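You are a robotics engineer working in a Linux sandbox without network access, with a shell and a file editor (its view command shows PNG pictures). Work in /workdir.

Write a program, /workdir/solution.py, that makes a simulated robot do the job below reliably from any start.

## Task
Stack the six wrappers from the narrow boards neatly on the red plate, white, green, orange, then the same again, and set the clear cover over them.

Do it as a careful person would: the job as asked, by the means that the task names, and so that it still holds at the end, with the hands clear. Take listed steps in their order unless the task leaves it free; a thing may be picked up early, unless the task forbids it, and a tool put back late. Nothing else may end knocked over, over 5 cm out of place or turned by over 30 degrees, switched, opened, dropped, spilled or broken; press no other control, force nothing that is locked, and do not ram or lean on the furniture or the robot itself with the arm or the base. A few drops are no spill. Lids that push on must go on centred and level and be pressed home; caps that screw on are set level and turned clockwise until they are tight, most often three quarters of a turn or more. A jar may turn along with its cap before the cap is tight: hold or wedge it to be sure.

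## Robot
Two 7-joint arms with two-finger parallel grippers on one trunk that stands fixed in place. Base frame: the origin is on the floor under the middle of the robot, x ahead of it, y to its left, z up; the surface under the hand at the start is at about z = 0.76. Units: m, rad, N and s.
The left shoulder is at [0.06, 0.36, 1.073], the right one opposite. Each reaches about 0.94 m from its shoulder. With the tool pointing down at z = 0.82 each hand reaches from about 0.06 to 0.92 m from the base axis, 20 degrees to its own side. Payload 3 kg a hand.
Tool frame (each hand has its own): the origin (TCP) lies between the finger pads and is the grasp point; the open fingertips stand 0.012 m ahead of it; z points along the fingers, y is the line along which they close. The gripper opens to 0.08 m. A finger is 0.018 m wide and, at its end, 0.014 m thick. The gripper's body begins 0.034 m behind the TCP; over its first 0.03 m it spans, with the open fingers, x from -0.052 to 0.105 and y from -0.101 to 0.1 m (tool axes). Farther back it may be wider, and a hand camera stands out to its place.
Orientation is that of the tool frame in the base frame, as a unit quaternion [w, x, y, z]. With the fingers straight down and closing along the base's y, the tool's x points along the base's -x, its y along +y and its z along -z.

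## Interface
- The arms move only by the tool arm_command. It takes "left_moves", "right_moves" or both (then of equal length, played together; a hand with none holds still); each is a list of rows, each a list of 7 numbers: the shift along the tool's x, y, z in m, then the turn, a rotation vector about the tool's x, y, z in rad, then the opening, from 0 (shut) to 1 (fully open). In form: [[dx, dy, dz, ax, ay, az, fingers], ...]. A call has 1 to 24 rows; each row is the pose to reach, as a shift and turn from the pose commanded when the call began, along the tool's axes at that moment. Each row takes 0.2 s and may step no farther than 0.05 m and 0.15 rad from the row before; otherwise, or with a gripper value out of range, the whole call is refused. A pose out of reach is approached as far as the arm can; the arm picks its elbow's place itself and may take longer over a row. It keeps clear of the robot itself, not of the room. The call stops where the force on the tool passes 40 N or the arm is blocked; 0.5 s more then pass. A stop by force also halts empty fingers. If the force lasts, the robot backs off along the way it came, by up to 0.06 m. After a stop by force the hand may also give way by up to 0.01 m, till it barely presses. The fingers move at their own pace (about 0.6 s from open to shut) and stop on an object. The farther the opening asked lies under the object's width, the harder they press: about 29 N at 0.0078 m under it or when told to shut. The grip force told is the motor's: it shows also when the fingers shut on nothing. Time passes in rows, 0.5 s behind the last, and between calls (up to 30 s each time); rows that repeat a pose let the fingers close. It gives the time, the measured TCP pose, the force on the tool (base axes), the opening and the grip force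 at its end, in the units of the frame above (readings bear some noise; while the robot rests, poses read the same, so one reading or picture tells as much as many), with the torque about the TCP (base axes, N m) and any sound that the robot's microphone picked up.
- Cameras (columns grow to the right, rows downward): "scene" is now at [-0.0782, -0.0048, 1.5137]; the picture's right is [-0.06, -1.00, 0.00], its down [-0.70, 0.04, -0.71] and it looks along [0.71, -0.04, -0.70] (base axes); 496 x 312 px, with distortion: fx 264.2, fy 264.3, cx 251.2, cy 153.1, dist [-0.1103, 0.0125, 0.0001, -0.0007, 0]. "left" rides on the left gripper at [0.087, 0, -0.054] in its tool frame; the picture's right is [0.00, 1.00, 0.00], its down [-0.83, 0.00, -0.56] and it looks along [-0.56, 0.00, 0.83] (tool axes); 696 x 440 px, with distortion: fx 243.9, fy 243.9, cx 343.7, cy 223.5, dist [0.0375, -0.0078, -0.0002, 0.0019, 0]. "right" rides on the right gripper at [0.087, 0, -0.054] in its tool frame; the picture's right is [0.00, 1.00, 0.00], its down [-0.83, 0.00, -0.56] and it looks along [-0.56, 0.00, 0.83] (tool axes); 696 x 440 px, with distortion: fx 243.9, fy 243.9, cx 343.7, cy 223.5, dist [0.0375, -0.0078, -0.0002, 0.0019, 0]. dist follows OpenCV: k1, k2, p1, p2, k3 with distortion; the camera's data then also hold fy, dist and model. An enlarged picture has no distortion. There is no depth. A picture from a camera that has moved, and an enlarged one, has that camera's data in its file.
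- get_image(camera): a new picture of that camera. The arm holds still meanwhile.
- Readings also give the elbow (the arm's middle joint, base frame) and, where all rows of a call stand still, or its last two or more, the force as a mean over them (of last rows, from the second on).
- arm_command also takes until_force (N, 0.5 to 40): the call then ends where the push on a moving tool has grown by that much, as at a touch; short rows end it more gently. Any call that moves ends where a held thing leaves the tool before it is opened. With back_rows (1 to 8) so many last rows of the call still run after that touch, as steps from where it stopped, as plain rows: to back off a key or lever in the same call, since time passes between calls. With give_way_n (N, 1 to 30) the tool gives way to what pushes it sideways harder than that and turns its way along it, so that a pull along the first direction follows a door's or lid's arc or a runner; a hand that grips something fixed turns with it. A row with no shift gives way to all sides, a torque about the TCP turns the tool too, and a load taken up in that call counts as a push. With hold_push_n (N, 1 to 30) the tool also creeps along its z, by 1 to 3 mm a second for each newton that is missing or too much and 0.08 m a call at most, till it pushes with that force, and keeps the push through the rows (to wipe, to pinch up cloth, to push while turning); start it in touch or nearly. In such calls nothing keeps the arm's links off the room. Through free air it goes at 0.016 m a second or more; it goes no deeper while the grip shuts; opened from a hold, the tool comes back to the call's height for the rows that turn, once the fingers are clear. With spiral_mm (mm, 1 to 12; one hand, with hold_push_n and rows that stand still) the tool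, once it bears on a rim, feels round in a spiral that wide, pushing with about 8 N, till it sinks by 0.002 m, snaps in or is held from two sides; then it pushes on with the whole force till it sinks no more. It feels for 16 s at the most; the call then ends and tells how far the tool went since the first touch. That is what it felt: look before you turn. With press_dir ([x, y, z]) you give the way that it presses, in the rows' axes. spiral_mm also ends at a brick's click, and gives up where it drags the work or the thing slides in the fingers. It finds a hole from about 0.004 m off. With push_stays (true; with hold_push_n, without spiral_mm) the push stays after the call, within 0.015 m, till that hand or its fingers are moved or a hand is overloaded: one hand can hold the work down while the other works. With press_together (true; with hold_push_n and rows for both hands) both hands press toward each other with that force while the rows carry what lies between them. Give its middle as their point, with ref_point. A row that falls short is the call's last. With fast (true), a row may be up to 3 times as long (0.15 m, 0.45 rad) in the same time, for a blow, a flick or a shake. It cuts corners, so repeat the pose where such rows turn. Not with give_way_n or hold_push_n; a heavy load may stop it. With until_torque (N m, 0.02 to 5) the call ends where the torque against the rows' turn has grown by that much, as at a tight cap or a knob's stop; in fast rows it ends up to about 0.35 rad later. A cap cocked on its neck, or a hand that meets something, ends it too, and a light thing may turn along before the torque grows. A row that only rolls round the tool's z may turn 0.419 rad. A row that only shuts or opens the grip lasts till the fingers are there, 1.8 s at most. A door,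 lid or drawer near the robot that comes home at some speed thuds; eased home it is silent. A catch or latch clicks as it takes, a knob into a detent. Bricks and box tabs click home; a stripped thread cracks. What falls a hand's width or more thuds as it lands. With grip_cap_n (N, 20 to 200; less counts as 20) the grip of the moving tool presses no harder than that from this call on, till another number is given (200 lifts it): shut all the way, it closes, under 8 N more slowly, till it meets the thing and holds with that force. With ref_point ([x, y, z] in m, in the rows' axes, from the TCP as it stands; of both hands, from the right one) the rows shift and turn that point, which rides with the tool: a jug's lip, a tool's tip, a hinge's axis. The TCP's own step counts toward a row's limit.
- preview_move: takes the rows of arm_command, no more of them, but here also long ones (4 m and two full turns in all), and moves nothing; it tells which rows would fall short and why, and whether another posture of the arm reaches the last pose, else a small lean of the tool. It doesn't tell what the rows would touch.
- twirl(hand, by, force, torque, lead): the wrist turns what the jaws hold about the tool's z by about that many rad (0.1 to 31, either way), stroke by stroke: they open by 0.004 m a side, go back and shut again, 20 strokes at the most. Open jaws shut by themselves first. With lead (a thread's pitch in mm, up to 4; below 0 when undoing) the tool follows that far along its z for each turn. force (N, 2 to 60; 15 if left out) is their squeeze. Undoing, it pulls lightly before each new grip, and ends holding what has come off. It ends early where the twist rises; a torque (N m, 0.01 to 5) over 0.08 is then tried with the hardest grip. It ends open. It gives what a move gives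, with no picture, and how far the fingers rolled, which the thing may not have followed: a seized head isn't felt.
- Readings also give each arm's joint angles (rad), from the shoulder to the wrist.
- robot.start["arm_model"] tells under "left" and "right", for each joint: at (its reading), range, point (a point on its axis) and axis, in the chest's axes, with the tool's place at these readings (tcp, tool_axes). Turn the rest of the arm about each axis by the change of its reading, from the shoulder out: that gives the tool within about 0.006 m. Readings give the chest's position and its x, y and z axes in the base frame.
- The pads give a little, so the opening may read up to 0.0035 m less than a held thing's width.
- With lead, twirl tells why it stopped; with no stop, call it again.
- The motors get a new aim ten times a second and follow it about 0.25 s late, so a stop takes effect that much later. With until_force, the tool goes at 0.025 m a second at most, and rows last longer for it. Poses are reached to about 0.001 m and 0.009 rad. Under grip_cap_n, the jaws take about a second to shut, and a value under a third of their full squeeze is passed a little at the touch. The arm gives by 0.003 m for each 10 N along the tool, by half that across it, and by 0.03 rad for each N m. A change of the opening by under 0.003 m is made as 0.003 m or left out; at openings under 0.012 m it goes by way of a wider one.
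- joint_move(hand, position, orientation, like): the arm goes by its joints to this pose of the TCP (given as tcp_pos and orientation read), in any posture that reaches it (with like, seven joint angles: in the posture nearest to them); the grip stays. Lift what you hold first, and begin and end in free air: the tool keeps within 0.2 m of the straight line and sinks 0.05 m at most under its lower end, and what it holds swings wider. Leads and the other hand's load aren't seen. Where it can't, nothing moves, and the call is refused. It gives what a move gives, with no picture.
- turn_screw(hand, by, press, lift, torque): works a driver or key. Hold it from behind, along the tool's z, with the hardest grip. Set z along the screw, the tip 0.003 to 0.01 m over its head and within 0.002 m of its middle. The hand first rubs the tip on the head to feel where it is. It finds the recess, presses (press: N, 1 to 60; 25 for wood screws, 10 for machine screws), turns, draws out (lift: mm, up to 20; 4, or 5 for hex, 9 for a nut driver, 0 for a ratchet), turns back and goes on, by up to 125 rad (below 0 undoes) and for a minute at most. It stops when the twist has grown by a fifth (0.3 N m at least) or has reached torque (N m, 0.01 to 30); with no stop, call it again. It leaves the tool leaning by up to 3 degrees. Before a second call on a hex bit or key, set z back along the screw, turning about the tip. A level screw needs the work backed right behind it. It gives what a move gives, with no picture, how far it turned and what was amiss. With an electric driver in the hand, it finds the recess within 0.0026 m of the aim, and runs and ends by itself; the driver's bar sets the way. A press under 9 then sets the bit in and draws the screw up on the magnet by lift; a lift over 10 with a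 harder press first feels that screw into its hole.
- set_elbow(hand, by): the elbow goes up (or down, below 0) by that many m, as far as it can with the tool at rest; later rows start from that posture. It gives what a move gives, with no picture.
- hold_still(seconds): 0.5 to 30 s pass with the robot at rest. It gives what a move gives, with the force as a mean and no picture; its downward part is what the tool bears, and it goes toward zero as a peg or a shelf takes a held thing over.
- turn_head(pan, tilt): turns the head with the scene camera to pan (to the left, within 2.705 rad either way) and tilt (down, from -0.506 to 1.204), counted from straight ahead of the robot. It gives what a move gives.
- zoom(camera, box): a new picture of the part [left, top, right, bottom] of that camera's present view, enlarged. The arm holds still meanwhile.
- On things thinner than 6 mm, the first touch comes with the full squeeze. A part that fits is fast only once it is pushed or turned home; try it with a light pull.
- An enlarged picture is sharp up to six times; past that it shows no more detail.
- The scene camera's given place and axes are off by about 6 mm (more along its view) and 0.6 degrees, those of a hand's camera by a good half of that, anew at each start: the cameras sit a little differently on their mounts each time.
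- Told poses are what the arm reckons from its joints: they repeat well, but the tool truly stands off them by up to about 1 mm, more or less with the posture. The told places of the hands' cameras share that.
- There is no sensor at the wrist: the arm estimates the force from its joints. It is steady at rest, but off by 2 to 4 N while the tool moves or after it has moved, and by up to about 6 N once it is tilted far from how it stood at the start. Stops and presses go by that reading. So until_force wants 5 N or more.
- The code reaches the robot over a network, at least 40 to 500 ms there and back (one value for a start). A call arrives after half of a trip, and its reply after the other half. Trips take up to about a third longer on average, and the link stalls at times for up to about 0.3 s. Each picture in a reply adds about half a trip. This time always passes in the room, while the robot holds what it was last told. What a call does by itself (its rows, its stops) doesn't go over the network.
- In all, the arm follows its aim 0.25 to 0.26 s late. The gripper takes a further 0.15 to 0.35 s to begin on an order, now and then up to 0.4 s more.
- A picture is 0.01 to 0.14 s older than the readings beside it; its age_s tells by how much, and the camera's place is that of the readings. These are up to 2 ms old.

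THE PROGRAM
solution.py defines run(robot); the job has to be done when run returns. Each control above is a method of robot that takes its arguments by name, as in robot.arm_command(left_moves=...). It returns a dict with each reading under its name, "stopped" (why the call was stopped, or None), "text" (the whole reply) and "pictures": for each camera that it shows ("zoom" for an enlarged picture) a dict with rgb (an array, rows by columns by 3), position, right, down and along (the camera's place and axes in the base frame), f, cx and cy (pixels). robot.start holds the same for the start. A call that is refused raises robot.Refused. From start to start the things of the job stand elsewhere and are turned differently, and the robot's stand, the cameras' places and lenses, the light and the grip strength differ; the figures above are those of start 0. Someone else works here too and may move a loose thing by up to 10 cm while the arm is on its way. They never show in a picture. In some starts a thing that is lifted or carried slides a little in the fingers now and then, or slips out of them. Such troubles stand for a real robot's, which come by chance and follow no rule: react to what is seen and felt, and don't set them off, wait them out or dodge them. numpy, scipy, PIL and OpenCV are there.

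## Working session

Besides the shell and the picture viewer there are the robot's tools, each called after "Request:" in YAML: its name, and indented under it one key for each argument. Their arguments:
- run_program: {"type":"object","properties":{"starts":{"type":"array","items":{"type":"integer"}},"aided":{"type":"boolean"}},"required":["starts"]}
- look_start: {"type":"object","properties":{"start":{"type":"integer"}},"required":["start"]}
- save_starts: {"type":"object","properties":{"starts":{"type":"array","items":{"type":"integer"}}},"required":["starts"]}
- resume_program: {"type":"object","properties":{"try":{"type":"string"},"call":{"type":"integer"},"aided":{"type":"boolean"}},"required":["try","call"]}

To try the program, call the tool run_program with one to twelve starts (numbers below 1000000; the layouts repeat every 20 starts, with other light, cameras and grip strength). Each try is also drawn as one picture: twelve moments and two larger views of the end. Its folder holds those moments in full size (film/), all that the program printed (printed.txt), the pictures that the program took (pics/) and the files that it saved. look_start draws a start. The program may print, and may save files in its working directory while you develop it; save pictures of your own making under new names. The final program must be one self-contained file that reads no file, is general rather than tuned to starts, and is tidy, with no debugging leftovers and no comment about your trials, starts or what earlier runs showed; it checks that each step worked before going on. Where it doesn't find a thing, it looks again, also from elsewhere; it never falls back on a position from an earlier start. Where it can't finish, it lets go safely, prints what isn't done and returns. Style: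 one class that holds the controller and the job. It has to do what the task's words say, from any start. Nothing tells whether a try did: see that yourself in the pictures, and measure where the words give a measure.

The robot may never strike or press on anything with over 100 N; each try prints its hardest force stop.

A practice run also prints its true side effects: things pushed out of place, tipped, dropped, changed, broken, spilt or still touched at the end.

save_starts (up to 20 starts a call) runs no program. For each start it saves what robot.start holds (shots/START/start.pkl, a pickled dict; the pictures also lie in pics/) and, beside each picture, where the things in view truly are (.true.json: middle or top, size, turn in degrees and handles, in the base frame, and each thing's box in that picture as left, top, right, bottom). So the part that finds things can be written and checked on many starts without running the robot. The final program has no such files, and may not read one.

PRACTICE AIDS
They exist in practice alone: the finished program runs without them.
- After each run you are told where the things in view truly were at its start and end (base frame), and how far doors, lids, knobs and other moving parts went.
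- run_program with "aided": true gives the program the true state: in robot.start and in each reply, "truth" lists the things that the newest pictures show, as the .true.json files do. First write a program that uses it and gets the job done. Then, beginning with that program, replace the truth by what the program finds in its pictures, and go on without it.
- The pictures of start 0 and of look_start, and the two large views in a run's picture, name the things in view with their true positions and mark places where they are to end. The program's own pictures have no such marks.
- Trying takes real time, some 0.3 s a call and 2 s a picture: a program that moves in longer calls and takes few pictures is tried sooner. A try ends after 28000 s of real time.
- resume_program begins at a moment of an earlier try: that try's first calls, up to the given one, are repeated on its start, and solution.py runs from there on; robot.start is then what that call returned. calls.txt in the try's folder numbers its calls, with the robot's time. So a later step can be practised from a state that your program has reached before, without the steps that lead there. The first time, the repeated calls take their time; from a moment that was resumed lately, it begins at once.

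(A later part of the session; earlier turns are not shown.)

View /tmp/scenes.png

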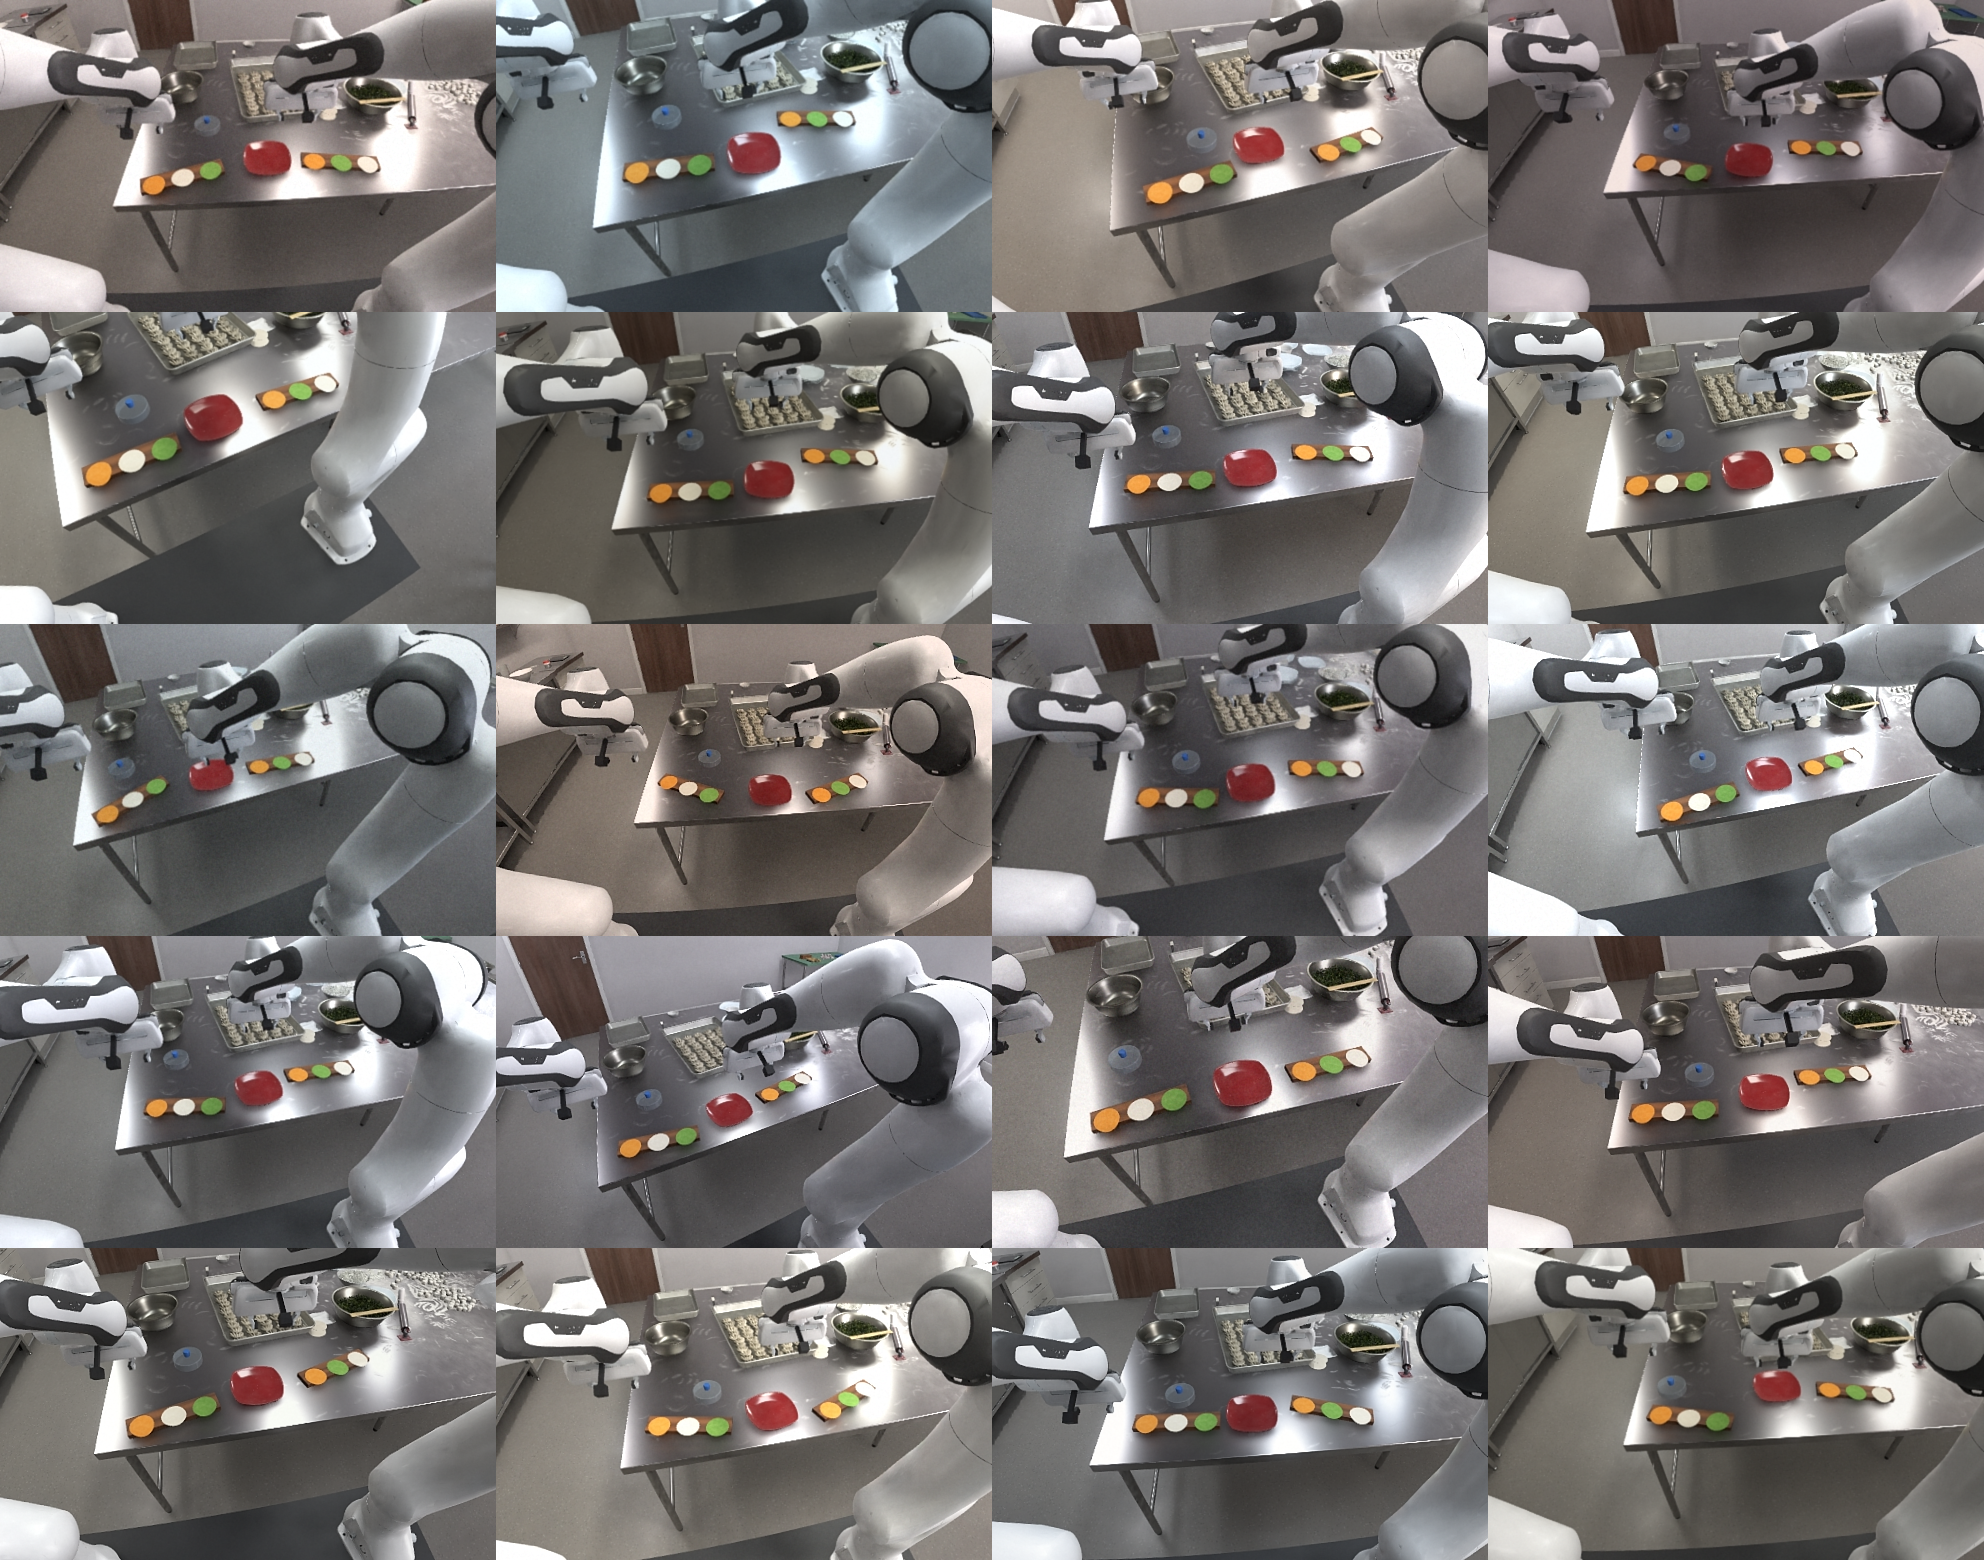

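```bash
cd /workdir; python3 -c "
import json,pickle,numpy as np
for s in range(20):
    d=pickle.load(open(f'shots/{s}/start.pkl','rb'))
    T={}
    for c in ['scene','left','right']:
        for t in json.load(open(f'shots/{s}/pics/000_{c}.true.json'))['things']:
            if 'centre' not in t: print('   ??',c,t); continue
            T[(t['name'],tuple(t['centre']))]=t
    print('==',s,d['left_tcp_pos'],d['right_tcp_pos'],d['head pan, tilt'],len(T))
    B=[t for k,t in T.items() if k[0]=='narrow board' and 'size' in t]
    line=''
    for k,t in sorted(T.items()):
        if 'wrapper' in k[0] and 'own_corners' in t:
            oc=np.array(t['own_corners']); dia=np.linalg.norm(oc[0]-oc[2])
            c=np.array(k[1][:2])
            b=min(B,key=lambda b:np.linalg.norm(c-b['centre'][:2])); a=np.radians(b['yaw']); u=np.array([np.cos(a),np.sin(a)]); n=np.array([-u[1],u[0]])
            r=c-b['centre'][:2]
            line+=' %s(%.3f,%.3f,d%.3f)'%(k[0][0],r@u,r@n,dia)
        elif 'size' in t: print('  ',k,t['size'],t['yaw'],t['foot_top_z'])
        else: print('   ?',t)
    print(line)
" | cut -c1-260
```

```text
== 0 [0.5095, 0.2713, 1.0441] [0.5291, -0.1742, 1.0583] [-0.056, 0.775] 10
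   ('clear cover', (0.855, 0.136, 0.788)) [0.114, 0.114, 0.056] -107.0 [0.76, 0.816]
   ('narrow board', (0.565, 0.212, 0.77)) [0.31, 0.07, 0.02] -74.0 [0.76, 0.78]
   ('narrow board', (0.605, -0.397, 0.77)) [0.31, 0.07, 0.02] -98.0 [0.76, 0.78]
   ('red plate', (0.642, -0.111, 0.77)) [0.188, 0.188, 0.02] 179.0 [0.76, 0.781]
 g(0.105,-0.012,d0.082) g(-0.000,-0.013,d0.078) o(-0.105,-0.014,d0.079) o(-0.105,-0.014,d0.081) w(0.001,-0.013,d0.080) w(0.105,-0.013,d0.081)
== 1 [0.5768, 0.3168, 1.0636] [0.5264, -0.1536, 1.0318] [-0.246, 0.867] 16
   ('clear cover', (0.771, 0.093, 0.788)) [0.114, 0.114, 0.056] 35.0 [0.76, 0.816]
   ? {'name': 'dumpling', 'centre': [0.806, -0.183, 0.772], 'corners': [[0.794, -0.164, 0.773], [0.797, -0.201, 0.769], [0.816, -0.212, 0.773], [0.81, -0.157, 0.769]], 'top_z': 0.787, 'box': [313, 289, 344, 299]}
   ? {'name': 'dumpling', 'centre': [0.822, -0.251, 0.774], 'corners': [[0.813, -0.272, 0.775], [0.831, -0.276, 0.77], [0.833, -0.228, 0.77], [0.814, -0.232, 0.774]], 'top_z': 0.79, 'box': [278, 293, 308, 305]}
   ? {'name': 'dumpling', 'centre': [0.829, -0.322, 0.774], 'corners': [[0.815, -0.304, 0.775], [0.826, -0.344, 0.775], [0.845, -0.343, 0.77], [0.833, -0.296, 0.77]], 'top_z': 0.791, 'box': [246, 295, 272, 307]}
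   ? {'name': 'dumpling', 'centre': [0.842, -0.173, 0.772], 'corners': [[0.833, -0.195, 0.773], [0.845, -0.204, 0.773], [0.852, -0.148, 0.769], [0.834, -0.152, 0.773]], 'top_z': 0.787, 'box': [318, 293, 349, 310]}
   ? {'name': 'dumpling', 'centre': [0.856, -0.243, 0.774], 'corners': [[0.839, -0.252, 0.774], [0.862, -0.271, 0.775], [0.868, -0.22, 0.769], [0.846, -0.225, 0.774]], 'top_z': 0.794, 'box': [285, 300, 313, 315]}
   ? {'name': 'dumpling', 'centre': [0.878, -0.177, 0.773], 'corners': [[0.866, -0.158, 0.774], [0.874, -0.199, 0.774], [0.893, -0.199, 0.77], [0.884, -0.151, 0.769]], 'top_z': 0.791, 'box': [318, 308, 346, 323]}
   ('narrow board', (0.519, 0.1, 0.77)) [0.31, 0.07, 0.02] -95.0 [0.76, 0.78]
   ('narrow board', (0.623, -0.482, 0.77)) [0.31, 0.07, 0.02] -103.0 [0.76, 0.78]
   ('red plate', (0.509, -0.195, 0.77)) [0.188, 0.188, 0.02] -97.0 [0.76, 0.781]
 g(0.105,-0.014,d0.081) g(-0.000,-0.012,d0.078) o(-0.105,-0.013,d0.080) o(-0.105,-0.013,d0.081) w(0.000,-0.013,d0.080) w(0.106,-0.013,d0.080)
== 2 [0.6287, 0.1174, 1.0443] [0.5194, -0.3078, 1.0562] [-0.276, 0.813] 11
   ('clear cover', (0.698, -0.091, 0.788)) [0.114, 0.114, 0.056] 174.0 [0.76, 0.816]
   ? {'name': 'dumpling', 'centre': [0.856, -0.283, 0.772], 'corners': [[0.844, -0.264, 0.773], [0.847, -0.301, 0.769], [0.866, -0.312, 0.773], [0.86, -0.257, 0.769]], 'top_z': 0.787, 'box': [341, 301, 368, 308]}
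   ('narrow board', (0.514, -0.02, 0.77)) [0.31, 0.07, 0.02] -83.0 [0.76, 0.78]
   ('narrow board', (0.534, -0.63, 0.77)) [0.31, 0.07, 0.02] -82.0 [0.76, 0.78]
   ('red plate', (0.618, -0.291, 0.77)) [0.188, 0.188, 0.02] 178.0 [0.76, 0.781]
 g(0.105,-0.013,d0.083) g(0.000,-0.012,d0.078) o(-0.105,-0.012,d0.079) o(-0.105,-0.013,d0.081) w(-0.001,-0.013,d0.080) w(0.105,-0.013,d0.081)
== 3 [0.5591, 0.3937, 1.0896] [0.6019, -0.1237, 1.0124] [-0.08, 0.759] 10
   ('clear cover', (0.855, 0.2, 0.788)) [0.114, 0.114, 0.056] 113.0 [0.76, 0.816]
   ('narrow board', (0.656, 0.201, 0.77)) [0.31, 0.07, 0.02] -108.0 [0.76, 0.78]
   ('narrow board', (0.724, -0.43, 0.77)) [0.31, 0.07, 0.02] -96.0 [0.76, 0.78]
   ('red plate', (0.671, -0.101, 0.77)) [0.188, 0.188, 0.02] 79.0 [0.76, 0.781]
 g(0.105,-0.012,d0.081) g(0.000,-0.012,d0.077) o(-0.104,-0.013,d0.079) o(-0.105,-0.013,d0.080) w(-0.000,-0.013,d0.080) w(0.105,-0.012,d0.080)
== 4 [0.5412, 0.2027, 1.0222] [0.646, -0.2265, 1.0072] [-0.466, 1.035] 16
   ('clear cover', (0.673, 0.046, 0.788)) [0.114, 0.114, 0.056] -23.0 [0.76, 0.816]
   ? {'name': 'dumpling', 'centre': [0.806, -0.183, 0.772], 'corners': [[0.794, -0.164, 0.773], [0.797, -0.201, 0.769], [0.816, -0.212, 0.773], [0.81, -0.157, 0.769]], 'top_z': 0.787, 'box': [351, 243, 390, 258]}
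   ? {'name': 'dumpling', 'centre': [0.822, -0.251, 0.774], 'corners': [[0.813, -0.272, 0.775], [0.831, -0.276, 0.77], [0.833, -0.228, 0.77], [0.814, -0.232, 0.774]], 'top_z': 0.79, 'box': [307, 248, 344, 266]}
   ? {'name': 'dumpling', 'centre': [0.829, -0.322, 0.774], 'corners': [[0.815, -0.304, 0.775], [0.826, -0.344, 0.775], [0.845, -0.343, 0.77], [0.833, -0.296, 0.77]], 'top_z': 0.791, 'box': [265, 251, 301, 270]}
   ? {'name': 'dumpling', 'centre': [0.842, -0.173, 0.772], 'corners': [[0.833, -0.195, 0.773], [0.845, -0.204, 0.773], [0.852, -0.148, 0.769], [0.834, -0.152, 0.773]], 'top_z': 0.787, 'box': [355, 254, 392, 274]}
   ? {'name': 'dumpling', 'centre': [0.856, -0.243, 0.774], 'corners': [[0.839, -0.252, 0.774], [0.862, -0.271, 0.775], [0.868, -0.22, 0.769], [0.846, -0.225, 0.774]], 'top_z': 0.794, 'box': [315, 263, 348, 281]}
   ? {'name': 'dumpling', 'centre': [0.866, -0.313, 0.772], 'corners': [[0.853, -0.295, 0.774], [0.863, -0.336, 0.774], [0.881, -0.336, 0.769], [0.869, -0.286, 0.769]], 'top_z': 0.784, 'box': [274, 265, 309, 288]}
   ? {'name': 'dumpling', 'centre': [0.878, -0.177, 0.773], 'corners': [[0.866, -0.158, 0.774], [0.874, -0.199, 0.774], [0.893, -0.199, 0.77], [0.884, -0.151, 0.769]], 'top_z': 0.791, 'box': [353, 271, 388, 292]}
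   ('narrow board', (0.472, 0.099, 0.77)) [0.31, 0.07, 0.02] -91.0 [0.76, 0.78]
   ('red plate', (0.507, -0.192, 0.77)) [0.188, 0.188, 0.02] -91.0 [0.76, 0.781]
 g(0.104,-0.013,d0.081) g(0.615,0.013,d0.077) o(-0.105,-0.013,d0.079) o(0.510,0.018,d0.081) w(0.000,-0.013,d0.079) w(0.720,0.009,d0.081)
== 5 [0.4875, 0.2326, 1.0891] [0.6492, -0.1462, 1.0652] [-0.106, 0.768] 16
   ('clear cover', (0.874, 0.144, 0.788)) [0.114, 0.114, 0.056] -164.0 [0.76, 0.816]
   ? {'name': 'dumpling', 'centre': [0.906, -0.133, 0.772], 'corners': [[0.893, -0.115, 0.773], [0.897, -0.151, 0.769], [0.916, -0.162, 0.773], [0.91, -0.107, 0.769]], 'top_z': 0.787, 'box': [336, 267, 365, 277]}
   ? {'name': 'dumpling', 'centre': [0.922, -0.202, 0.774], 'corners': [[0.913, -0.222, 0.775], [0.931, -0.226, 0.77], [0.933, -0.179, 0.77], [0.914, -0.182, 0.774]], 'top_z': 0.79, 'box': [302, 270, 330, 283]}
   ? {'name': 'dumpling', 'centre': [0.929, -0.272, 0.774], 'corners': [[0.915, -0.254, 0.775], [0.926, -0.294, 0.775], [0.945, -0.294, 0.77], [0.932, -0.246, 0.77]], 'top_z': 0.791, 'box': [269, 273, 297, 287]}
   ? {'name': 'dumpling', 'centre': [0.942, -0.124, 0.772], 'corners': [[0.933, -0.145, 0.773], [0.945, -0.154, 0.773], [0.952, -0.099, 0.769], [0.934, -0.102, 0.773]], 'top_z': 0.787, 'box': [340, 273, 369, 289]}
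   ? {'name': 'dumpling', 'centre': [0.956, -0.193, 0.774], 'corners': [[0.939, -0.202, 0.774], [0.962, -0.221, 0.775], [0.968, -0.171, 0.769], [0.946, -0.175, 0.774]], 'top_z': 0.794, 'box': [308, 280, 335, 294]}
   ? {'name': 'dumpling', 'centre': [0.978, -0.128, 0.773], 'corners': [[0.966, -0.109, 0.774], [0.974, -0.149, 0.774], [0.993, -0.15, 0.77], [0.984, -0.101, 0.769]], 'top_z': 0.791, 'box': [340, 287, 367, 302]}
   ('narrow board', (0.584, 0.133, 0.77)) [0.31, 0.07, 0.02] -93.0 [0.76, 0.78]
   ('narrow board', (0.694, -0.465, 0.77)) [0.31, 0.07, 0.02] -100.0 [0.76, 0.78]
   ('red plate', (0.602, -0.156, 0.77)) [0.188, 0.188, 0.02] -99.0 [0.76, 0.781]
 g(0.105,-0.014,d0.082) g(0.000,-0.012,d0.078) o(-0.104,-0.013,d0.079) o(-0.105,-0.013,d0.080) w(0.001,-0.013,d0.079) w(0.105,-0.012,d0.080)
== 6 [0.5065, 0.2279, 1.0305] [0.6677, -0.1808, 1.0793] [-0.195, 0.756] 12
   ('clear cover', (0.894, 0.096, 0.788)) [0.114, 0.114, 0.056] -113.0 [0.76, 0.816]
   ? {'name': 'dumpling', 'centre': [0.956, -0.183, 0.772], 'corners': [[0.944, -0.164, 0.773], [0.947, -0.201, 0.769], [0.966, -0.212, 0.773], [0.96, -0.157, 0.769]], 'top_z': 0.787, 'box': [331, 273, 359, 283]}
   ? {'name': 'dumpling', 'centre': [0.972, -0.251, 0.774], 'corners': [[0.963, -0.272, 0.775], [0.981, -0.276, 0.77], [0.983, -0.228, 0.77], [0.964, -0.232, 0.774]], 'top_z': 0.79, 'box': [298, 277, 326, 288]}
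   ? {'name': 'dumpling', 'centre': [0.992, -0.173, 0.772], 'corners': [[0.983, -0.195, 0.773], [0.995, -0.204, 0.773], [1.002, -0.148, 0.769], [0.984, -0.152, 0.773]], 'top_z': 0.787, 'box': [335, 279, 363, 294]}
   ('narrow board', (0.645, 0.088, 0.77)) [0.31, 0.07, 0.02] -96.0 [0.76, 0.78]
   ('red plate', (0.655, -0.194, 0.77)) [0.188, 0.188, 0.02] -90.0 [0.76, 0.781]
 g(0.105,-0.013,d0.082) g(0.606,0.084,d0.078) o(-0.104,-0.013,d0.079) o(0.501,0.097,d0.080) w(0.000,-0.013,d0.080) w(0.709,0.072,d0.081)
== 7 [0.5752, 0.2722, 1.1021] [0.5583, -0.2238, 1.0788] [-0.188, 0.824] 13
   ('clear cover', (0.779, 0.116, 0.788)) [0.114, 0.114, 0.056] 141.0 [0.76, 0.816]
   ? {'name': 'dumpling', 'centre': [0.856, -0.133, 0.772], 'corners': [[0.844, -0.114, 0.773], [0.847, -0.151, 0.769], [0.866, -0.162, 0.773], [0.86, -0.107, 0.769]], 'top_z': 0.787, 'box': [372, 279, 401, 288]}
   ? {'name': 'dumpling', 'centre': [0.872, -0.201, 0.774], 'corners': [[0.863, -0.222, 0.775], [0.881, -0.226, 0.77], [0.883, -0.178, 0.77], [0.864, -0.182, 0.774]], 'top_z': 0.79, 'box': [340, 282, 367, 293]}
   ? {'name': 'dumpling', 'centre': [0.879, -0.272, 0.774], 'corners': [[0.865, -0.254, 0.775], [0.876, -0.294, 0.775], [0.895, -0.293, 0.77], [0.883, -0.246, 0.77]], 'top_z': 0.791, 'box': [309, 285, 335, 297]}
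   ('narrow board', (0.557, 0.127, 0.77)) [0.31, 0.07, 0.02] -95.0 [0.76, 0.78]
   ('narrow board', (0.604, -0.468, 0.77)) [0.31, 0.07, 0.02] -93.0 [0.76, 0.78]
   ('red plate', (0.563, -0.165, 0.77)) [0.188, 0.188, 0.02] -88.0 [0.76, 0.781]
 g(0.105,-0.013,d0.081) g(-0.000,-0.013,d0.078) o(-0.105,-0.012,d0.079) o(-0.105,-0.013,d0.081) w(0.000,-0.013,d0.080) w(0.105,-0.013,d0.080)
== 8 [0.5348, 0.2765, 1.0925] [0.5038, -0.1627, 1.027] [-0.358, 0.757] 10
   ('clear cover', (0.9, 0.215, 0.788)) [0.114, 0.114, 0.056] 33.0 [0.76, 0.816]
   ('narrow board', (0.688, -0.471, 0.77)) [0.31, 0.07, 0.02] -96.0 [0.76, 0.78]
   ('narrow board', (0.694, 0.177, 0.77)) [0.31, 0.07, 0.02] -66.0 [0.76, 0.78]
   ('red plate', (0.717, -0.156, 0.77)) [0.188, 0.188, 0.02] -95.0 [0.76, 0.781]
 g(-0.001,-0.013,d0.078) g(0.104,-0.014,d0.082) o(-0.106,-0.013,d0.079) o(-0.105,-0.013,d0.081) w(0.105,-0.012,d0.080) w(-0.000,-0.013,d0.079)
== 9 [0.5181, 0.3439, 1.0713] [0.612, -0.2236, 1.0336] [-0.089, 0.747] 12
   ('clear cover', (0.873, 0.103, 0.788)) [0.114, 0.114, 0.056] -98.0 [0.76, 0.816]
   ? {'name': 'dumpling', 'centre': [0.956, -0.133, 0.772], 'corners': [[0.943, -0.115, 0.773], [0.947, -0.151, 0.769], [0.966, -0.162, 0.773], [0.96, -0.107, 0.769]], 'top_z': 0.787, 'box': [374, 315, 402, 322]}
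   ? {'name': 'dumpling', 'centre': [0.972, -0.202, 0.774], 'corners': [[0.963, -0.222, 0.775], [0.981, -0.226, 0.77], [0.983, -0.179, 0.77], [0.964, -0.182, 0.774]], 'top_z': 0.79, 'box': [340, 317, 368, 327]}
   ('narrow board', (0.619, -0.482, 0.77)) [0.31, 0.07, 0.02] -72.0 [0.76, 0.78]
   ('narrow board', (0.672, 0.183, 0.77)) [0.31, 0.07, 0.02] -117.0 [0.76, 0.78]
   ('red plate', (0.628, -0.17, 0.77)) [0.188, 0.188, 0.02] -90.0 [0.76, 0.781]
 g(0.000,-0.013,d0.078) g(0.105,-0.013,d0.081) o(-0.104,-0.013,d0.081) o(-0.105,-0.014,d0.079) w(0.105,-0.012,d0.080) w(0.000,-0.013,d0.079)
== 10 [0.4779, 0.2746, 1.0064] [0.5928, -0.1568, 1.0709] [-0.185, 0.852] 16
   ('clear cover', (0.654, 0.094, 0.788)) [0.114, 0.114, 0.056] -119.0 [0.76, 0.816]
   ? {'name': 'dumpling', 'centre': [0.806, -0.133, 0.772], 'corners': [[0.794, -0.114, 0.773], [0.797, -0.151, 0.769], [0.816, -0.162, 0.773], [0.81, -0.107, 0.769]], 'top_z': 0.787, 'box': [338, 247, 370, 260]}
   ? {'name': 'dumpling', 'centre': [0.822, -0.201, 0.774], 'corners': [[0.813, -0.222, 0.775], [0.831, -0.226, 0.77], [0.833, -0.178, 0.77], [0.814, -0.182, 0.774]], 'top_z': 0.79, 'box': [303, 250, 333, 266]}
   ? {'name': 'dumpling', 'centre': [0.829, -0.272, 0.774], 'corners': [[0.815, -0.254, 0.775], [0.826, -0.294, 0.775], [0.845, -0.293, 0.77], [0.833, -0.246, 0.77]], 'top_z': 0.791, 'box': [267, 254, 297, 270]}
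   ? {'name': 'dumpling', 'centre': [0.842, -0.123, 0.772], 'corners': [[0.833, -0.145, 0.773], [0.845, -0.154, 0.773], [0.852, -0.098, 0.769], [0.834, -0.102, 0.773]], 'top_z': 0.787, 'box': [342, 257, 373, 273]}
   ? {'name': 'dumpling', 'centre': [0.856, -0.193, 0.774], 'corners': [[0.839, -0.202, 0.774], [0.862, -0.221, 0.775], [0.868, -0.17, 0.769], [0.846, -0.175, 0.774]], 'top_z': 0.794, 'box': [309, 263, 337, 277]}
   ? {'name': 'dumpling', 'centre': [0.866, -0.263, 0.772], 'corners': [[0.853, -0.245, 0.774], [0.863, -0.286, 0.774], [0.881, -0.286, 0.769], [0.869, -0.236, 0.769]], 'top_z': 0.784, 'box': [275, 266, 304, 285]}
   ? {'name': 'dumpling', 'centre': [0.878, -0.127, 0.773], 'corners': [[0.866, -0.108, 0.774], [0.874, -0.149, 0.774], [0.893, -0.149, 0.77], [0.884, -0.101, 0.769]], 'top_z': 0.791, 'box': [342, 270, 371, 287]}
   ('narrow board', (0.482, 0.135, 0.77)) [0.31, 0.07, 0.02] -102.0 [0.76, 0.78]
   ('red plate', (0.495, -0.147, 0.77)) [0.188, 0.188, 0.02] -91.0 [0.76, 0.781]
 g(0.105,-0.013,d0.082) g(0.587,0.143,d0.078) o(-0.105,-0.012,d0.079) o(0.483,0.143,d0.081) w(-0.000,-0.012,d0.080) w(0.692,0.143,d0.080)
== 11 [0.5331, 0.1288, 1.0779] [0.5172, -0.3061, 1.0464] [-0.225, 0.826] 12
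   ('clear cover', (0.688, -0.029, 0.788)) [0.114, 0.114, 0.056] 35.0 [0.76, 0.816]
   ? {'name': 'dumpling', 'centre': [0.856, -0.283, 0.772], 'corners': [[0.844, -0.264, 0.773], [0.847, -0.301, 0.769], [0.866, -0.312, 0.773], [0.86, -0.257, 0.769]], 'top_z': 0.787, 'box': [340, 307, 367, 314]}
   ? {'name': 'dumpling', 'centre': [0.872, -0.351, 0.774], 'corners': [[0.863, -0.372, 0.775], [0.881, -0.376, 0.77], [0.884, -0.328, 0.77], [0.864, -0.332, 0.774]], 'top_z': 0.79, 'box': [307, 309, 334, 320]}
   ('narrow board', (0.484, 0.011, 0.77)) [0.31, 0.07, 0.02] -79.0 [0.76, 0.78]
   ('narrow board', (0.577, -0.588, 0.77)) [0.31, 0.07, 0.02] -81.0 [0.76, 0.78]
   ('red plate', (0.56, -0.287, 0.77)) [0.188, 0.188, 0.02] -92.0 [0.76, 0.781]
 g(0.104,-0.013,d0.081) g(-0.000,-0.013,d0.079) o(-0.105,-0.012,d0.079) o(-0.105,-0.013,d0.081) w(-0.001,-0.013,d0.079) w(0.105,-0.014,d0.080)
== 12 [0.483, 0.1843, 1.1009] [0.6349, -0.2048, 1.0476] [-0.213, 0.801] 16
   ('clear cover', (0.881, 0.123, 0.788)) [0.114, 0.114, 0.056] 155.0 [0.76, 0.816]
   ? {'name': 'dumpling', 'centre': [0.906, -0.183, 0.772], 'corners': [[0.894, -0.164, 0.773], [0.897, -0.201, 0.769], [0.916, -0.212, 0.773], [0.91, -0.157, 0.769]], 'top_z': 0.787, 'box': [338, 283, 368, 292]}
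   ? {'name': 'dumpling', 'centre': [0.922, -0.251, 0.774], 'corners': [[0.913, -0.272, 0.775], [0.931, -0.276, 0.77], [0.933, -0.228, 0.77], [0.914, -0.232, 0.774]], 'top_z': 0.79, 'box': [303, 285, 333, 298]}
   ? {'name': 'dumpling', 'centre': [0.929, -0.322, 0.774], 'corners': [[0.915, -0.304, 0.775], [0.926, -0.344, 0.775], [0.945, -0.343, 0.77], [0.933, -0.296, 0.77]], 'top_z': 0.791, 'box': [270, 289, 298, 302]}
   ? {'name': 'dumpling', 'centre': [0.942, -0.173, 0.772], 'corners': [[0.933, -0.195, 0.773], [0.945, -0.204, 0.773], [0.952, -0.148, 0.769], [0.934, -0.152, 0.773]], 'top_z': 0.787, 'box': [342, 287, 372, 304]}
   ? {'name': 'dumpling', 'centre': [0.956, -0.243, 0.774], 'corners': [[0.939, -0.252, 0.774], [0.962, -0.27, 0.775], [0.968, -0.22, 0.769], [0.946, -0.225, 0.774]], 'top_z': 0.794, 'box': [310, 294, 337, 308]}
   ? {'name': 'dumpling', 'centre': [0.978, -0.177, 0.773], 'corners': [[0.966, -0.158, 0.774], [0.974, -0.199, 0.774], [0.993, -0.199, 0.77], [0.984, -0.151, 0.769]], 'top_z': 0.791, 'box': [341, 301, 369, 317]}
   ('narrow board', (0.591, 0.094, 0.77)) [0.31, 0.07, 0.02] -100.0 [0.76, 0.78]
   ('narrow board', (0.665, -0.49, 0.77)) [0.31, 0.07, 0.02] -91.0 [0.76, 0.78]
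   ('red plate', (0.619, -0.202, 0.77)) [0.188, 0.188, 0.02] 95.0 [0.76, 0.781]
 g(0.105,-0.013,d0.082) g(0.000,-0.013,d0.078) o(-0.105,-0.012,d0.079) o(-0.105,-0.014,d0.081) w(0.000,-0.012,d0.079) w(0.105,-0.013,d0.080)
== 13 [0.5854, 0.1987, 1.0364] [0.5116, -0.3432, 1.0466] [-0.45, 0.681] 10
   ('clear cover', (0.863, 0.011, 0.788)) [0.114, 0.114, 0.056] 141.0 [0.76, 0.816]
   ('narrow board', (0.607, 0.012, 0.77)) [0.31, 0.07, 0.02] -99.0 [0.76, 0.78]
   ('narrow board', (0.686, -0.606, 0.77)) [0.31, 0.07, 0.02] -80.0 [0.76, 0.78]
   ('red plate', (0.648, -0.298, 0.77)) [0.188, 0.188, 0.02] -84.0 [0.76, 0.781]
 g(0.105,-0.013,d0.081) g(-0.000,-0.013,d0.079) o(-0.105,-0.014,d0.079) o(-0.106,-0.013,d0.081) w(0.000,-0.013,d0.079) w(0.104,-0.014,d0.080)
== 14 [0.5152, 0.3761, 1.063] [0.512, -0.1376, 1.0014] [-0.257, 0.913] 16
   ('clear cover', (0.684, 0.207, 0.788)) [0.114, 0.114, 0.056] 64.0 [0.76, 0.816]
   ? {'name': 'dumpling', 'centre': [0.806, -0.133, 0.772], 'corners': [[0.794, -0.114, 0.773], [0.797, -0.151, 0.769], [0.816, -0.162, 0.773], [0.81, -0.107, 0.769]], 'top_z': 0.787, 'box': [332, 310, 362, 317]}
   ? {'name': 'dumpling', 'centre': [0.822, -0.201, 0.774], 'corners': [[0.813, -0.222, 0.775], [0.831, -0.226, 0.77], [0.833, -0.178, 0.77], [0.814, -0.182, 0.774]], 'top_z': 0.79, 'box': [295, 313, 326, 324]}
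   ? {'name': 'dumpling', 'centre': [0.829, -0.272, 0.774], 'corners': [[0.815, -0.254, 0.775], [0.826, -0.294, 0.775], [0.845, -0.293, 0.77], [0.833, -0.246, 0.77]], 'top_z': 0.791, 'box': [260, 315, 290, 327]}
   ? {'name': 'dumpling', 'centre': [0.842, -0.123, 0.772], 'corners': [[0.833, -0.145, 0.773], [0.845, -0.154, 0.773], [0.852, -0.098, 0.769], [0.834, -0.102, 0.773]], 'top_z': 0.787, 'box': [337, 313, 368, 329]}
   ? {'name': 'dumpling', 'centre': [0.856, -0.193, 0.774], 'corners': [[0.839, -0.202, 0.774], [0.862, -0.221, 0.775], [0.868, -0.17, 0.769], [0.846, -0.175, 0.774]], 'top_z': 0.794, 'box': [302, 318, 331, 334]}
   ? {'name': 'dumpling', 'centre': [0.878, -0.127, 0.773], 'corners': [[0.866, -0.108, 0.774], [0.874, -0.149, 0.774], [0.893, -0.149, 0.77], [0.884, -0.101, 0.769]], 'top_z': 0.791, 'box': [336, 325, 365, 342]}
   ('narrow board', (0.462, 0.161, 0.77)) [0.31, 0.07, 0.02] -83.0 [0.76, 0.78]
   ('narrow board', (0.485, -0.485, 0.77)) [0.31, 0.07, 0.02] -87.0 [0.76, 0.78]
   ('red plate', (0.476, -0.169, 0.77)) [0.188, 0.188, 0.02] -91.0 [0.76, 0.781]
 g(0.105,-0.014,d0.081) g(0.000,-0.013,d0.078) o(-0.104,-0.012,d0.078) o(-0.105,-0.014,d0.081) w(0.000,-0.013,d0.079) w(0.105,-0.013,d0.080)
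== 15 [0.4777, 0.2231, 0.9986] [0.4868, -0.1852, 1.1017] [-0.138, 0.782] 9
   ('clear cover', (0.75, 0.038, 0.788)) [0.114, 0.114, 0.056] 29.0 [0.76, 0.816]
   ('narrow board', (0.578, 0.133, 0.77)) [0.31, 0.07, 0.02] -93.0 [0.76, 0.78]
   ('red plate', (0.624, -0.197, 0.77)) [0.188, 0.188, 0.02] -99.0 [0.76, 0.781]
 g(0.106,-0.012,d0.082) g(0.620,0.128,d0.078) o(-0.104,-0.012,d0.079) o(0.515,0.124,d0.081) w(0.001,-0.013,d0.079) w(0.725,0.132,d0.081)
== 16 [0.4997, 0.2543, 1.0078] [0.4902, -0.1715, 1.0966] [-0.178, 0.867] 9
   ('clear cover', (0.771, 0.089, 0.788)) [0.114, 0.114, 0.056] -109.0 [0.76, 0.816]
   ('narrow board', (0.505, 0.145, 0.77)) [0.31, 0.07, 0.02] -78.0 [0.76, 0.78]
   ('red plate', (0.583, -0.152, 0.77)) [0.188, 0.188, 0.02] -1.0 [0.76, 0.781]
 g(0.106,-0.012,d0.082) g(0.628,-0.020,d0.078) o(-0.104,-0.015,d0.079) o(0.523,-0.030,d0.081) w(0.000,-0.013,d0.078) w(0.732,-0.008,d0.080)
== 17 [0.5029, 0.2149, 1.0571] [0.578, -0.285, 1.0491] [-0.202, 0.785] 12
   ('clear cover', (0.742, -0.02, 0.788)) [0.114, 0.114, 0.056] 73.0 [0.76, 0.816]
   ? {'name': 'dumpling', 'centre': [0.906, -0.233, 0.772], 'corners': [[0.893, -0.215, 0.773], [0.897, -0.251, 0.769], [0.916, -0.262, 0.773], [0.91, -0.207, 0.769]], 'top_z': 0.787, 'box': [353, 300, 380, 307]}
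   ? {'name': 'dumpling', 'centre': [0.922, -0.302, 0.774], 'corners': [[0.913, -0.322, 0.775], [0.931, -0.326, 0.77], [0.933, -0.279, 0.77], [0.914, -0.282, 0.774]], 'top_z': 0.79, 'box': [321, 302, 348, 313]}
   ('narrow board', (0.584, 0.063, 0.77)) [0.31, 0.07, 0.02] -103.0 [0.76, 0.78]
   ('narrow board', (0.594, -0.556, 0.77)) [0.31, 0.07, 0.02] -67.0 [0.76, 0.78]
   ('red plate', (0.59, -0.246, 0.77)) [0.188, 0.188, 0.02] -83.0 [0.76, 0.781]
 g(0.106,-0.013,d0.082) g(-0.000,-0.013,d0.078) o(-0.105,-0.013,d0.080) o(-0.105,-0.014,d0.079) w(0.001,-0.013,d0.079) w(0.105,-0.013,d0.081)
== 18 [0.4568, 0.3449, 1.0044] [0.5954, -0.1643, 1.0387] [-0.073, 0.766] 16
   ('clear cover', (0.747, 0.169, 0.788)) [0.114, 0.114, 0.056] 164.0 [0.76, 0.816]
   ? {'name': 'dumpling', 'centre': [0.906, -0.083, 0.772], 'corners': [[0.893, -0.065, 0.773], [0.897, -0.101, 0.769], [0.916, -0.112, 0.773], [0.91, -0.057, 0.769]], 'top_z': 0.787, 'box': [369, 301, 400, 310]}
   ? {'name': 'dumpling', 'centre': [0.922, -0.152, 0.774], 'corners': [[0.913, -0.172, 0.775], [0.931, -0.176, 0.77], [0.933, -0.129, 0.77], [0.914, -0.132, 0.774]], 'top_z': 0.79, 'box': [336, 305, 364, 314]}
   ? {'name': 'dumpling', 'centre': [0.929, -0.289, 0.773], 'corners': [[0.915, -0.275, 0.77], [0.922, -0.309, 0.775], [0.94, -0.312, 0.77], [0.939, -0.265, 0.77]], 'top_z': 0.79, 'box': [269, 309, 298, 318]}
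   ? {'name': 'dumpling', 'centre': [0.929, -0.222, 0.774], 'corners': [[0.915, -0.204, 0.775], [0.926, -0.244, 0.775], [0.945, -0.244, 0.77], [0.932, -0.196, 0.77]], 'top_z': 0.791, 'box': [302, 306, 330, 317]}
   ? {'name': 'dumpling', 'centre': [0.942, -0.074, 0.772], 'corners': [[0.933, -0.095, 0.773], [0.945, -0.104, 0.773], [0.952, -0.049, 0.769], [0.934, -0.052, 0.773]], 'top_z': 0.787, 'box': [372, 305, 402, 320]}
   ? {'name': 'dumpling', 'centre': [0.956, -0.143, 0.774], 'corners': [[0.939, -0.152, 0.774], [0.962, -0.171, 0.775], [0.968, -0.121, 0.769], [0.946, -0.125, 0.774]], 'top_z': 0.794, 'box': [341, 310, 367, 324]}
   ('narrow board', (0.612, 0.171, 0.77)) [0.31, 0.07, 0.02] -92.0 [0.76, 0.78]
   ('narrow board', (0.624, -0.402, 0.77)) [0.31, 0.07, 0.02] -110.0 [0.76, 0.78]
   ('red plate', (0.629, -0.1, 0.77)) [0.188, 0.188, 0.02] -92.0 [0.76, 0.781]
 g(0.105,-0.013,d0.082) g(0.000,-0.013,d0.078) o(-0.106,-0.013,d0.079) o(-0.105,-0.014,d0.081) w(0.105,-0.012,d0.081) w(-0.001,-0.013,d0.079)
== 19 [0.5568, 0.2327, 1.0913] [0.5836, -0.1575, 1.0176] [-0.061, 0.773] 10
   ('clear cover', (0.769, 0.207, 0.788)) [0.114, 0.114, 0.056] 89.0 [0.76, 0.816]
   ? {'name': 'dumpling', 'centre': [0.956, -0.183, 0.772], 'corners': [[0.944, -0.164, 0.773], [0.947, -0.201, 0.769], [0.966, -0.212, 0.773], [0.96, -0.157, 0.769]], 'top_z': 0.787, 'box': [318, 333, 345, 339]}
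   ('narrow board', (0.606, 0.125, 0.77)) [0.31, 0.07, 0.02] -102.0 [0.76, 0.78]
   ('red plate', (0.75, -0.213, 0.77)) [0.188, 0.188, 0.02] -176.0 [0.76, 0.781]
 g(0.105,-0.013,d0.082) g(0.617,0.215,d0.078) o(-0.105,-0.013,d0.079) o(0.512,0.213,d0.081) w(-0.000,-0.013,d0.080) w(0.722,0.217,d0.081)
```

```bash
mkdir -p /workdir/dev; cd /workdir; cat > dev/lib.py <<'EOF'
import numpy as np, cv2
from scipy.spatial.transform import Rotation as Rot
np.set_printoptions(precision=4, suppress=True, linewidth=160)
DOWN = np.array([[-1.,0,0],[0,1,0],[0,0,-1]])
def Rz(a): return Rot.from_rotvec([0,0,a]).as_matrix()
def Rv(v): return Rot.from_rotvec(v).as_matrix()
def q2m(q): return Rot.from_quat([q[1],q[2],q[3],q[0]]).as_matrix()
def m2q(m):
    q=Rot.from_matrix(m).as_quat(); return [float(q[3]),float(q[0]),float(q[1]),float(q[2])]
def look_R(cam_dir, up=(0,0,1)):
    """tool orientation so that the hand camera looks along cam_dir, picture's down = world down"""
    a=np.array(cam_dir,float); a/=np.linalg.norm(a)
    d=-np.array(up,float); d-=a*(d@a); d/=np.linalg.norm(d)
    r=np.cross(d,a)
    Ct=np.array([[0,1,0],[-0.826,0,-0.5637],[-0.5637,0,0.826]]).T
    return np.stack([r,d,a],1)@Ct.T
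CAM=np.array([0.087,0,-0.054])
class Ctl:
    def __init__(s,robot):
        s.r=robot; s.last=robot.start; s.truth=robot.start.get('truth')
        s.cmd={h:s.meas(h) for h in('left','right')}
        s.g={h:min(1.0,s.last[h+'_finger_gap']/0.08) for h in('left','right')}
        for h in s.g:
            if s.g[h]<0.04: s.g[h]=0.0
        s.n=0
    def meas(s,h): return np.array(s.last[h+'_tcp_pos']),q2m(s.last[h+'_orientation'])
    def take(s,r):
        if 'left_tcp_pos' in r: s.last=r
        if r.get('truth'): s.truth=r['truth']
        return r
    def path(s,h,pts,**kw):
        """pts: list of (p,R,g) one per row"""
        r=None
        for i in range(0,len(pts),24):
            p0,R0=s.cmd[h]; rows=[]
            for p,R,g in pts[i:i+24]:
                rows.append([*map(float,R0.T@(p-p0)),*map(float,Rot.from_matrix(R0.T@R).as_rotvec()),float(g)])
            r=s.take(s.r.arm_command(**{h+'_moves':rows},**kw))
            s.g[h]=g
            if r['stopped']:
                print('STOP',h,r['stopped']); s.cmd[h]=s.meas(h); return r
            s.cmd[h]=(np.array(p),R)
            e=np.linalg.norm(s.meas(h)[0]-p)
            if e>0.004: print('short',h,e,r['text'][:200].replace('\n',' | '))
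        return r
    def seg(s,a,b,step=0.04,turn=0.12,n=None):
        (p0,R0,g0),(p1,R1,g1)=a,b
        rv=Rot.from_matrix(R0.T@R1).as_rotvec()
        n=n or max(1,int(np.ceil(max(np.linalg.norm(p1-p0)/step,np.linalg.norm(rv)/turn))))
        return [(p0+(p1-p0)*k/n,R0@Rv(rv*k/n),g0+(g1-g0)*k/n) for k in range(1,n+1)]
    def move(s,h,p=None,R=None,g=None,step=0.04,turn=0.12,n=None,**kw):
        p0,R0=s.cmd[h]
        p=p0 if p is None else np.array(p,float); R=R0 if R is None else R; g=s.g[h] if g is None else g
        return s.path(h,s.seg((p0,R0,s.g[h]),(p,R,g),step,turn,n),**kw)
    def jmove(s,h,p,R,**kw):
        r=s.take(s.r.joint_move(hand=h,position=[float(x) for x in p],orientation=m2q(R),**kw))
        s.cmd[h]=(np.array(p,float),R); return r
    def save(s,pic,name):
        s.n+=1
        cv2.imwrite(f'v{s.n:02d}_{name}.png',pic['rgb'][:,:,::-1].copy())
    def img(s,c,name=None):
        r=s.take(s.r.get_image(camera=c)); p=r['pictures'][c]
        if name: s.save(p,name)
        return p
    def zoom(s,c,box,name=None):
        r=s.take(s.r.zoom(camera=c,box=[int(b) for b in box])); p=r['pictures']['zoom']
        if name: s.save(p,name)
        return p
    def things(s,name): return [t for t in s.truth if t['name']==name] if isinstance(s.truth,list) else [t for t in s.truth['things'] if t['name']==name]
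    def st(s,h):
        L=s.last
        print(h,'t=%.1f'%L['time'],'p',L[h+'_tcp_pos'],'F',L[h+'_contact_force'],'T',L[h+'_wrist_torque'],'gap',L[h+'_finger_gap'],L[h+'_finger_force'])
def project(pic,P):
    P=np.atleast_2d(P)-pic['position']
    c=np.stack([P@pic['right'],P@pic['down'],P@pic['along']],1)
    K=np.array([[pic['f'],0,pic['cx']],[0,pic.get('fy',pic['f']),pic['cy']],[0,0,1.]])
    d=np.array(pic.get('dist',np.zeros(5)),float)
    return cv2.projectPoints(c.reshape(-1,1,3),np.zeros(3),np.zeros(3),K,d)[0].reshape(-1,2)
EOF
cat > solution.py <<'EOF'
import sys; sys.path.insert(0,'/workdir/dev')
from lib import *
def run(robot):
    import os; print(os.getcwd())
    c=Ctl(robot)
    print(type(c.truth)); print(str(c.truth)[:300])
    r=c.move('left',[0.55,0.21,0.90])
    print(r['text']); print(r.keys()); print({k:v['rgb'].shape for k,v in r['pictures'].items()})
    c.img('left','left_above')
    # right hand looks at the left gripper from the side
    R=look_R([0.0,1,-0.25])
    print(R)
    cam=np.array([0.55,-0.05,0.95])
    try:
        c.jmove('right',cam-R@CAM,R)
    except robot.Refused as e: print('refused',e)
    p=c.img('right','side')
    u=project(p,[0.55,0.21,0.92])[0]
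    z=c.zoom('right',[u[0]-130,u[1]-100,u[0]+130,u[1]+100],'sidezoom')
    print({k:(v if k!='rgb' else v.shape) for k,v in z.items()})
    print(c.last['text'])
    c.move('left',R=Rz(np.pi/2)@DOWN,g=0.3)
    c.zoom('right',[u[0]-130,u[1]-100,u[0]+130,u[1]+100],'sidezoom2')
    c.zoom('right',[u[0]-45,u[1]-20,u[0]+45,u[1]+50],'sidezoom3')
    print(c.last['text'])
EOF
```

```text
(no output)
```

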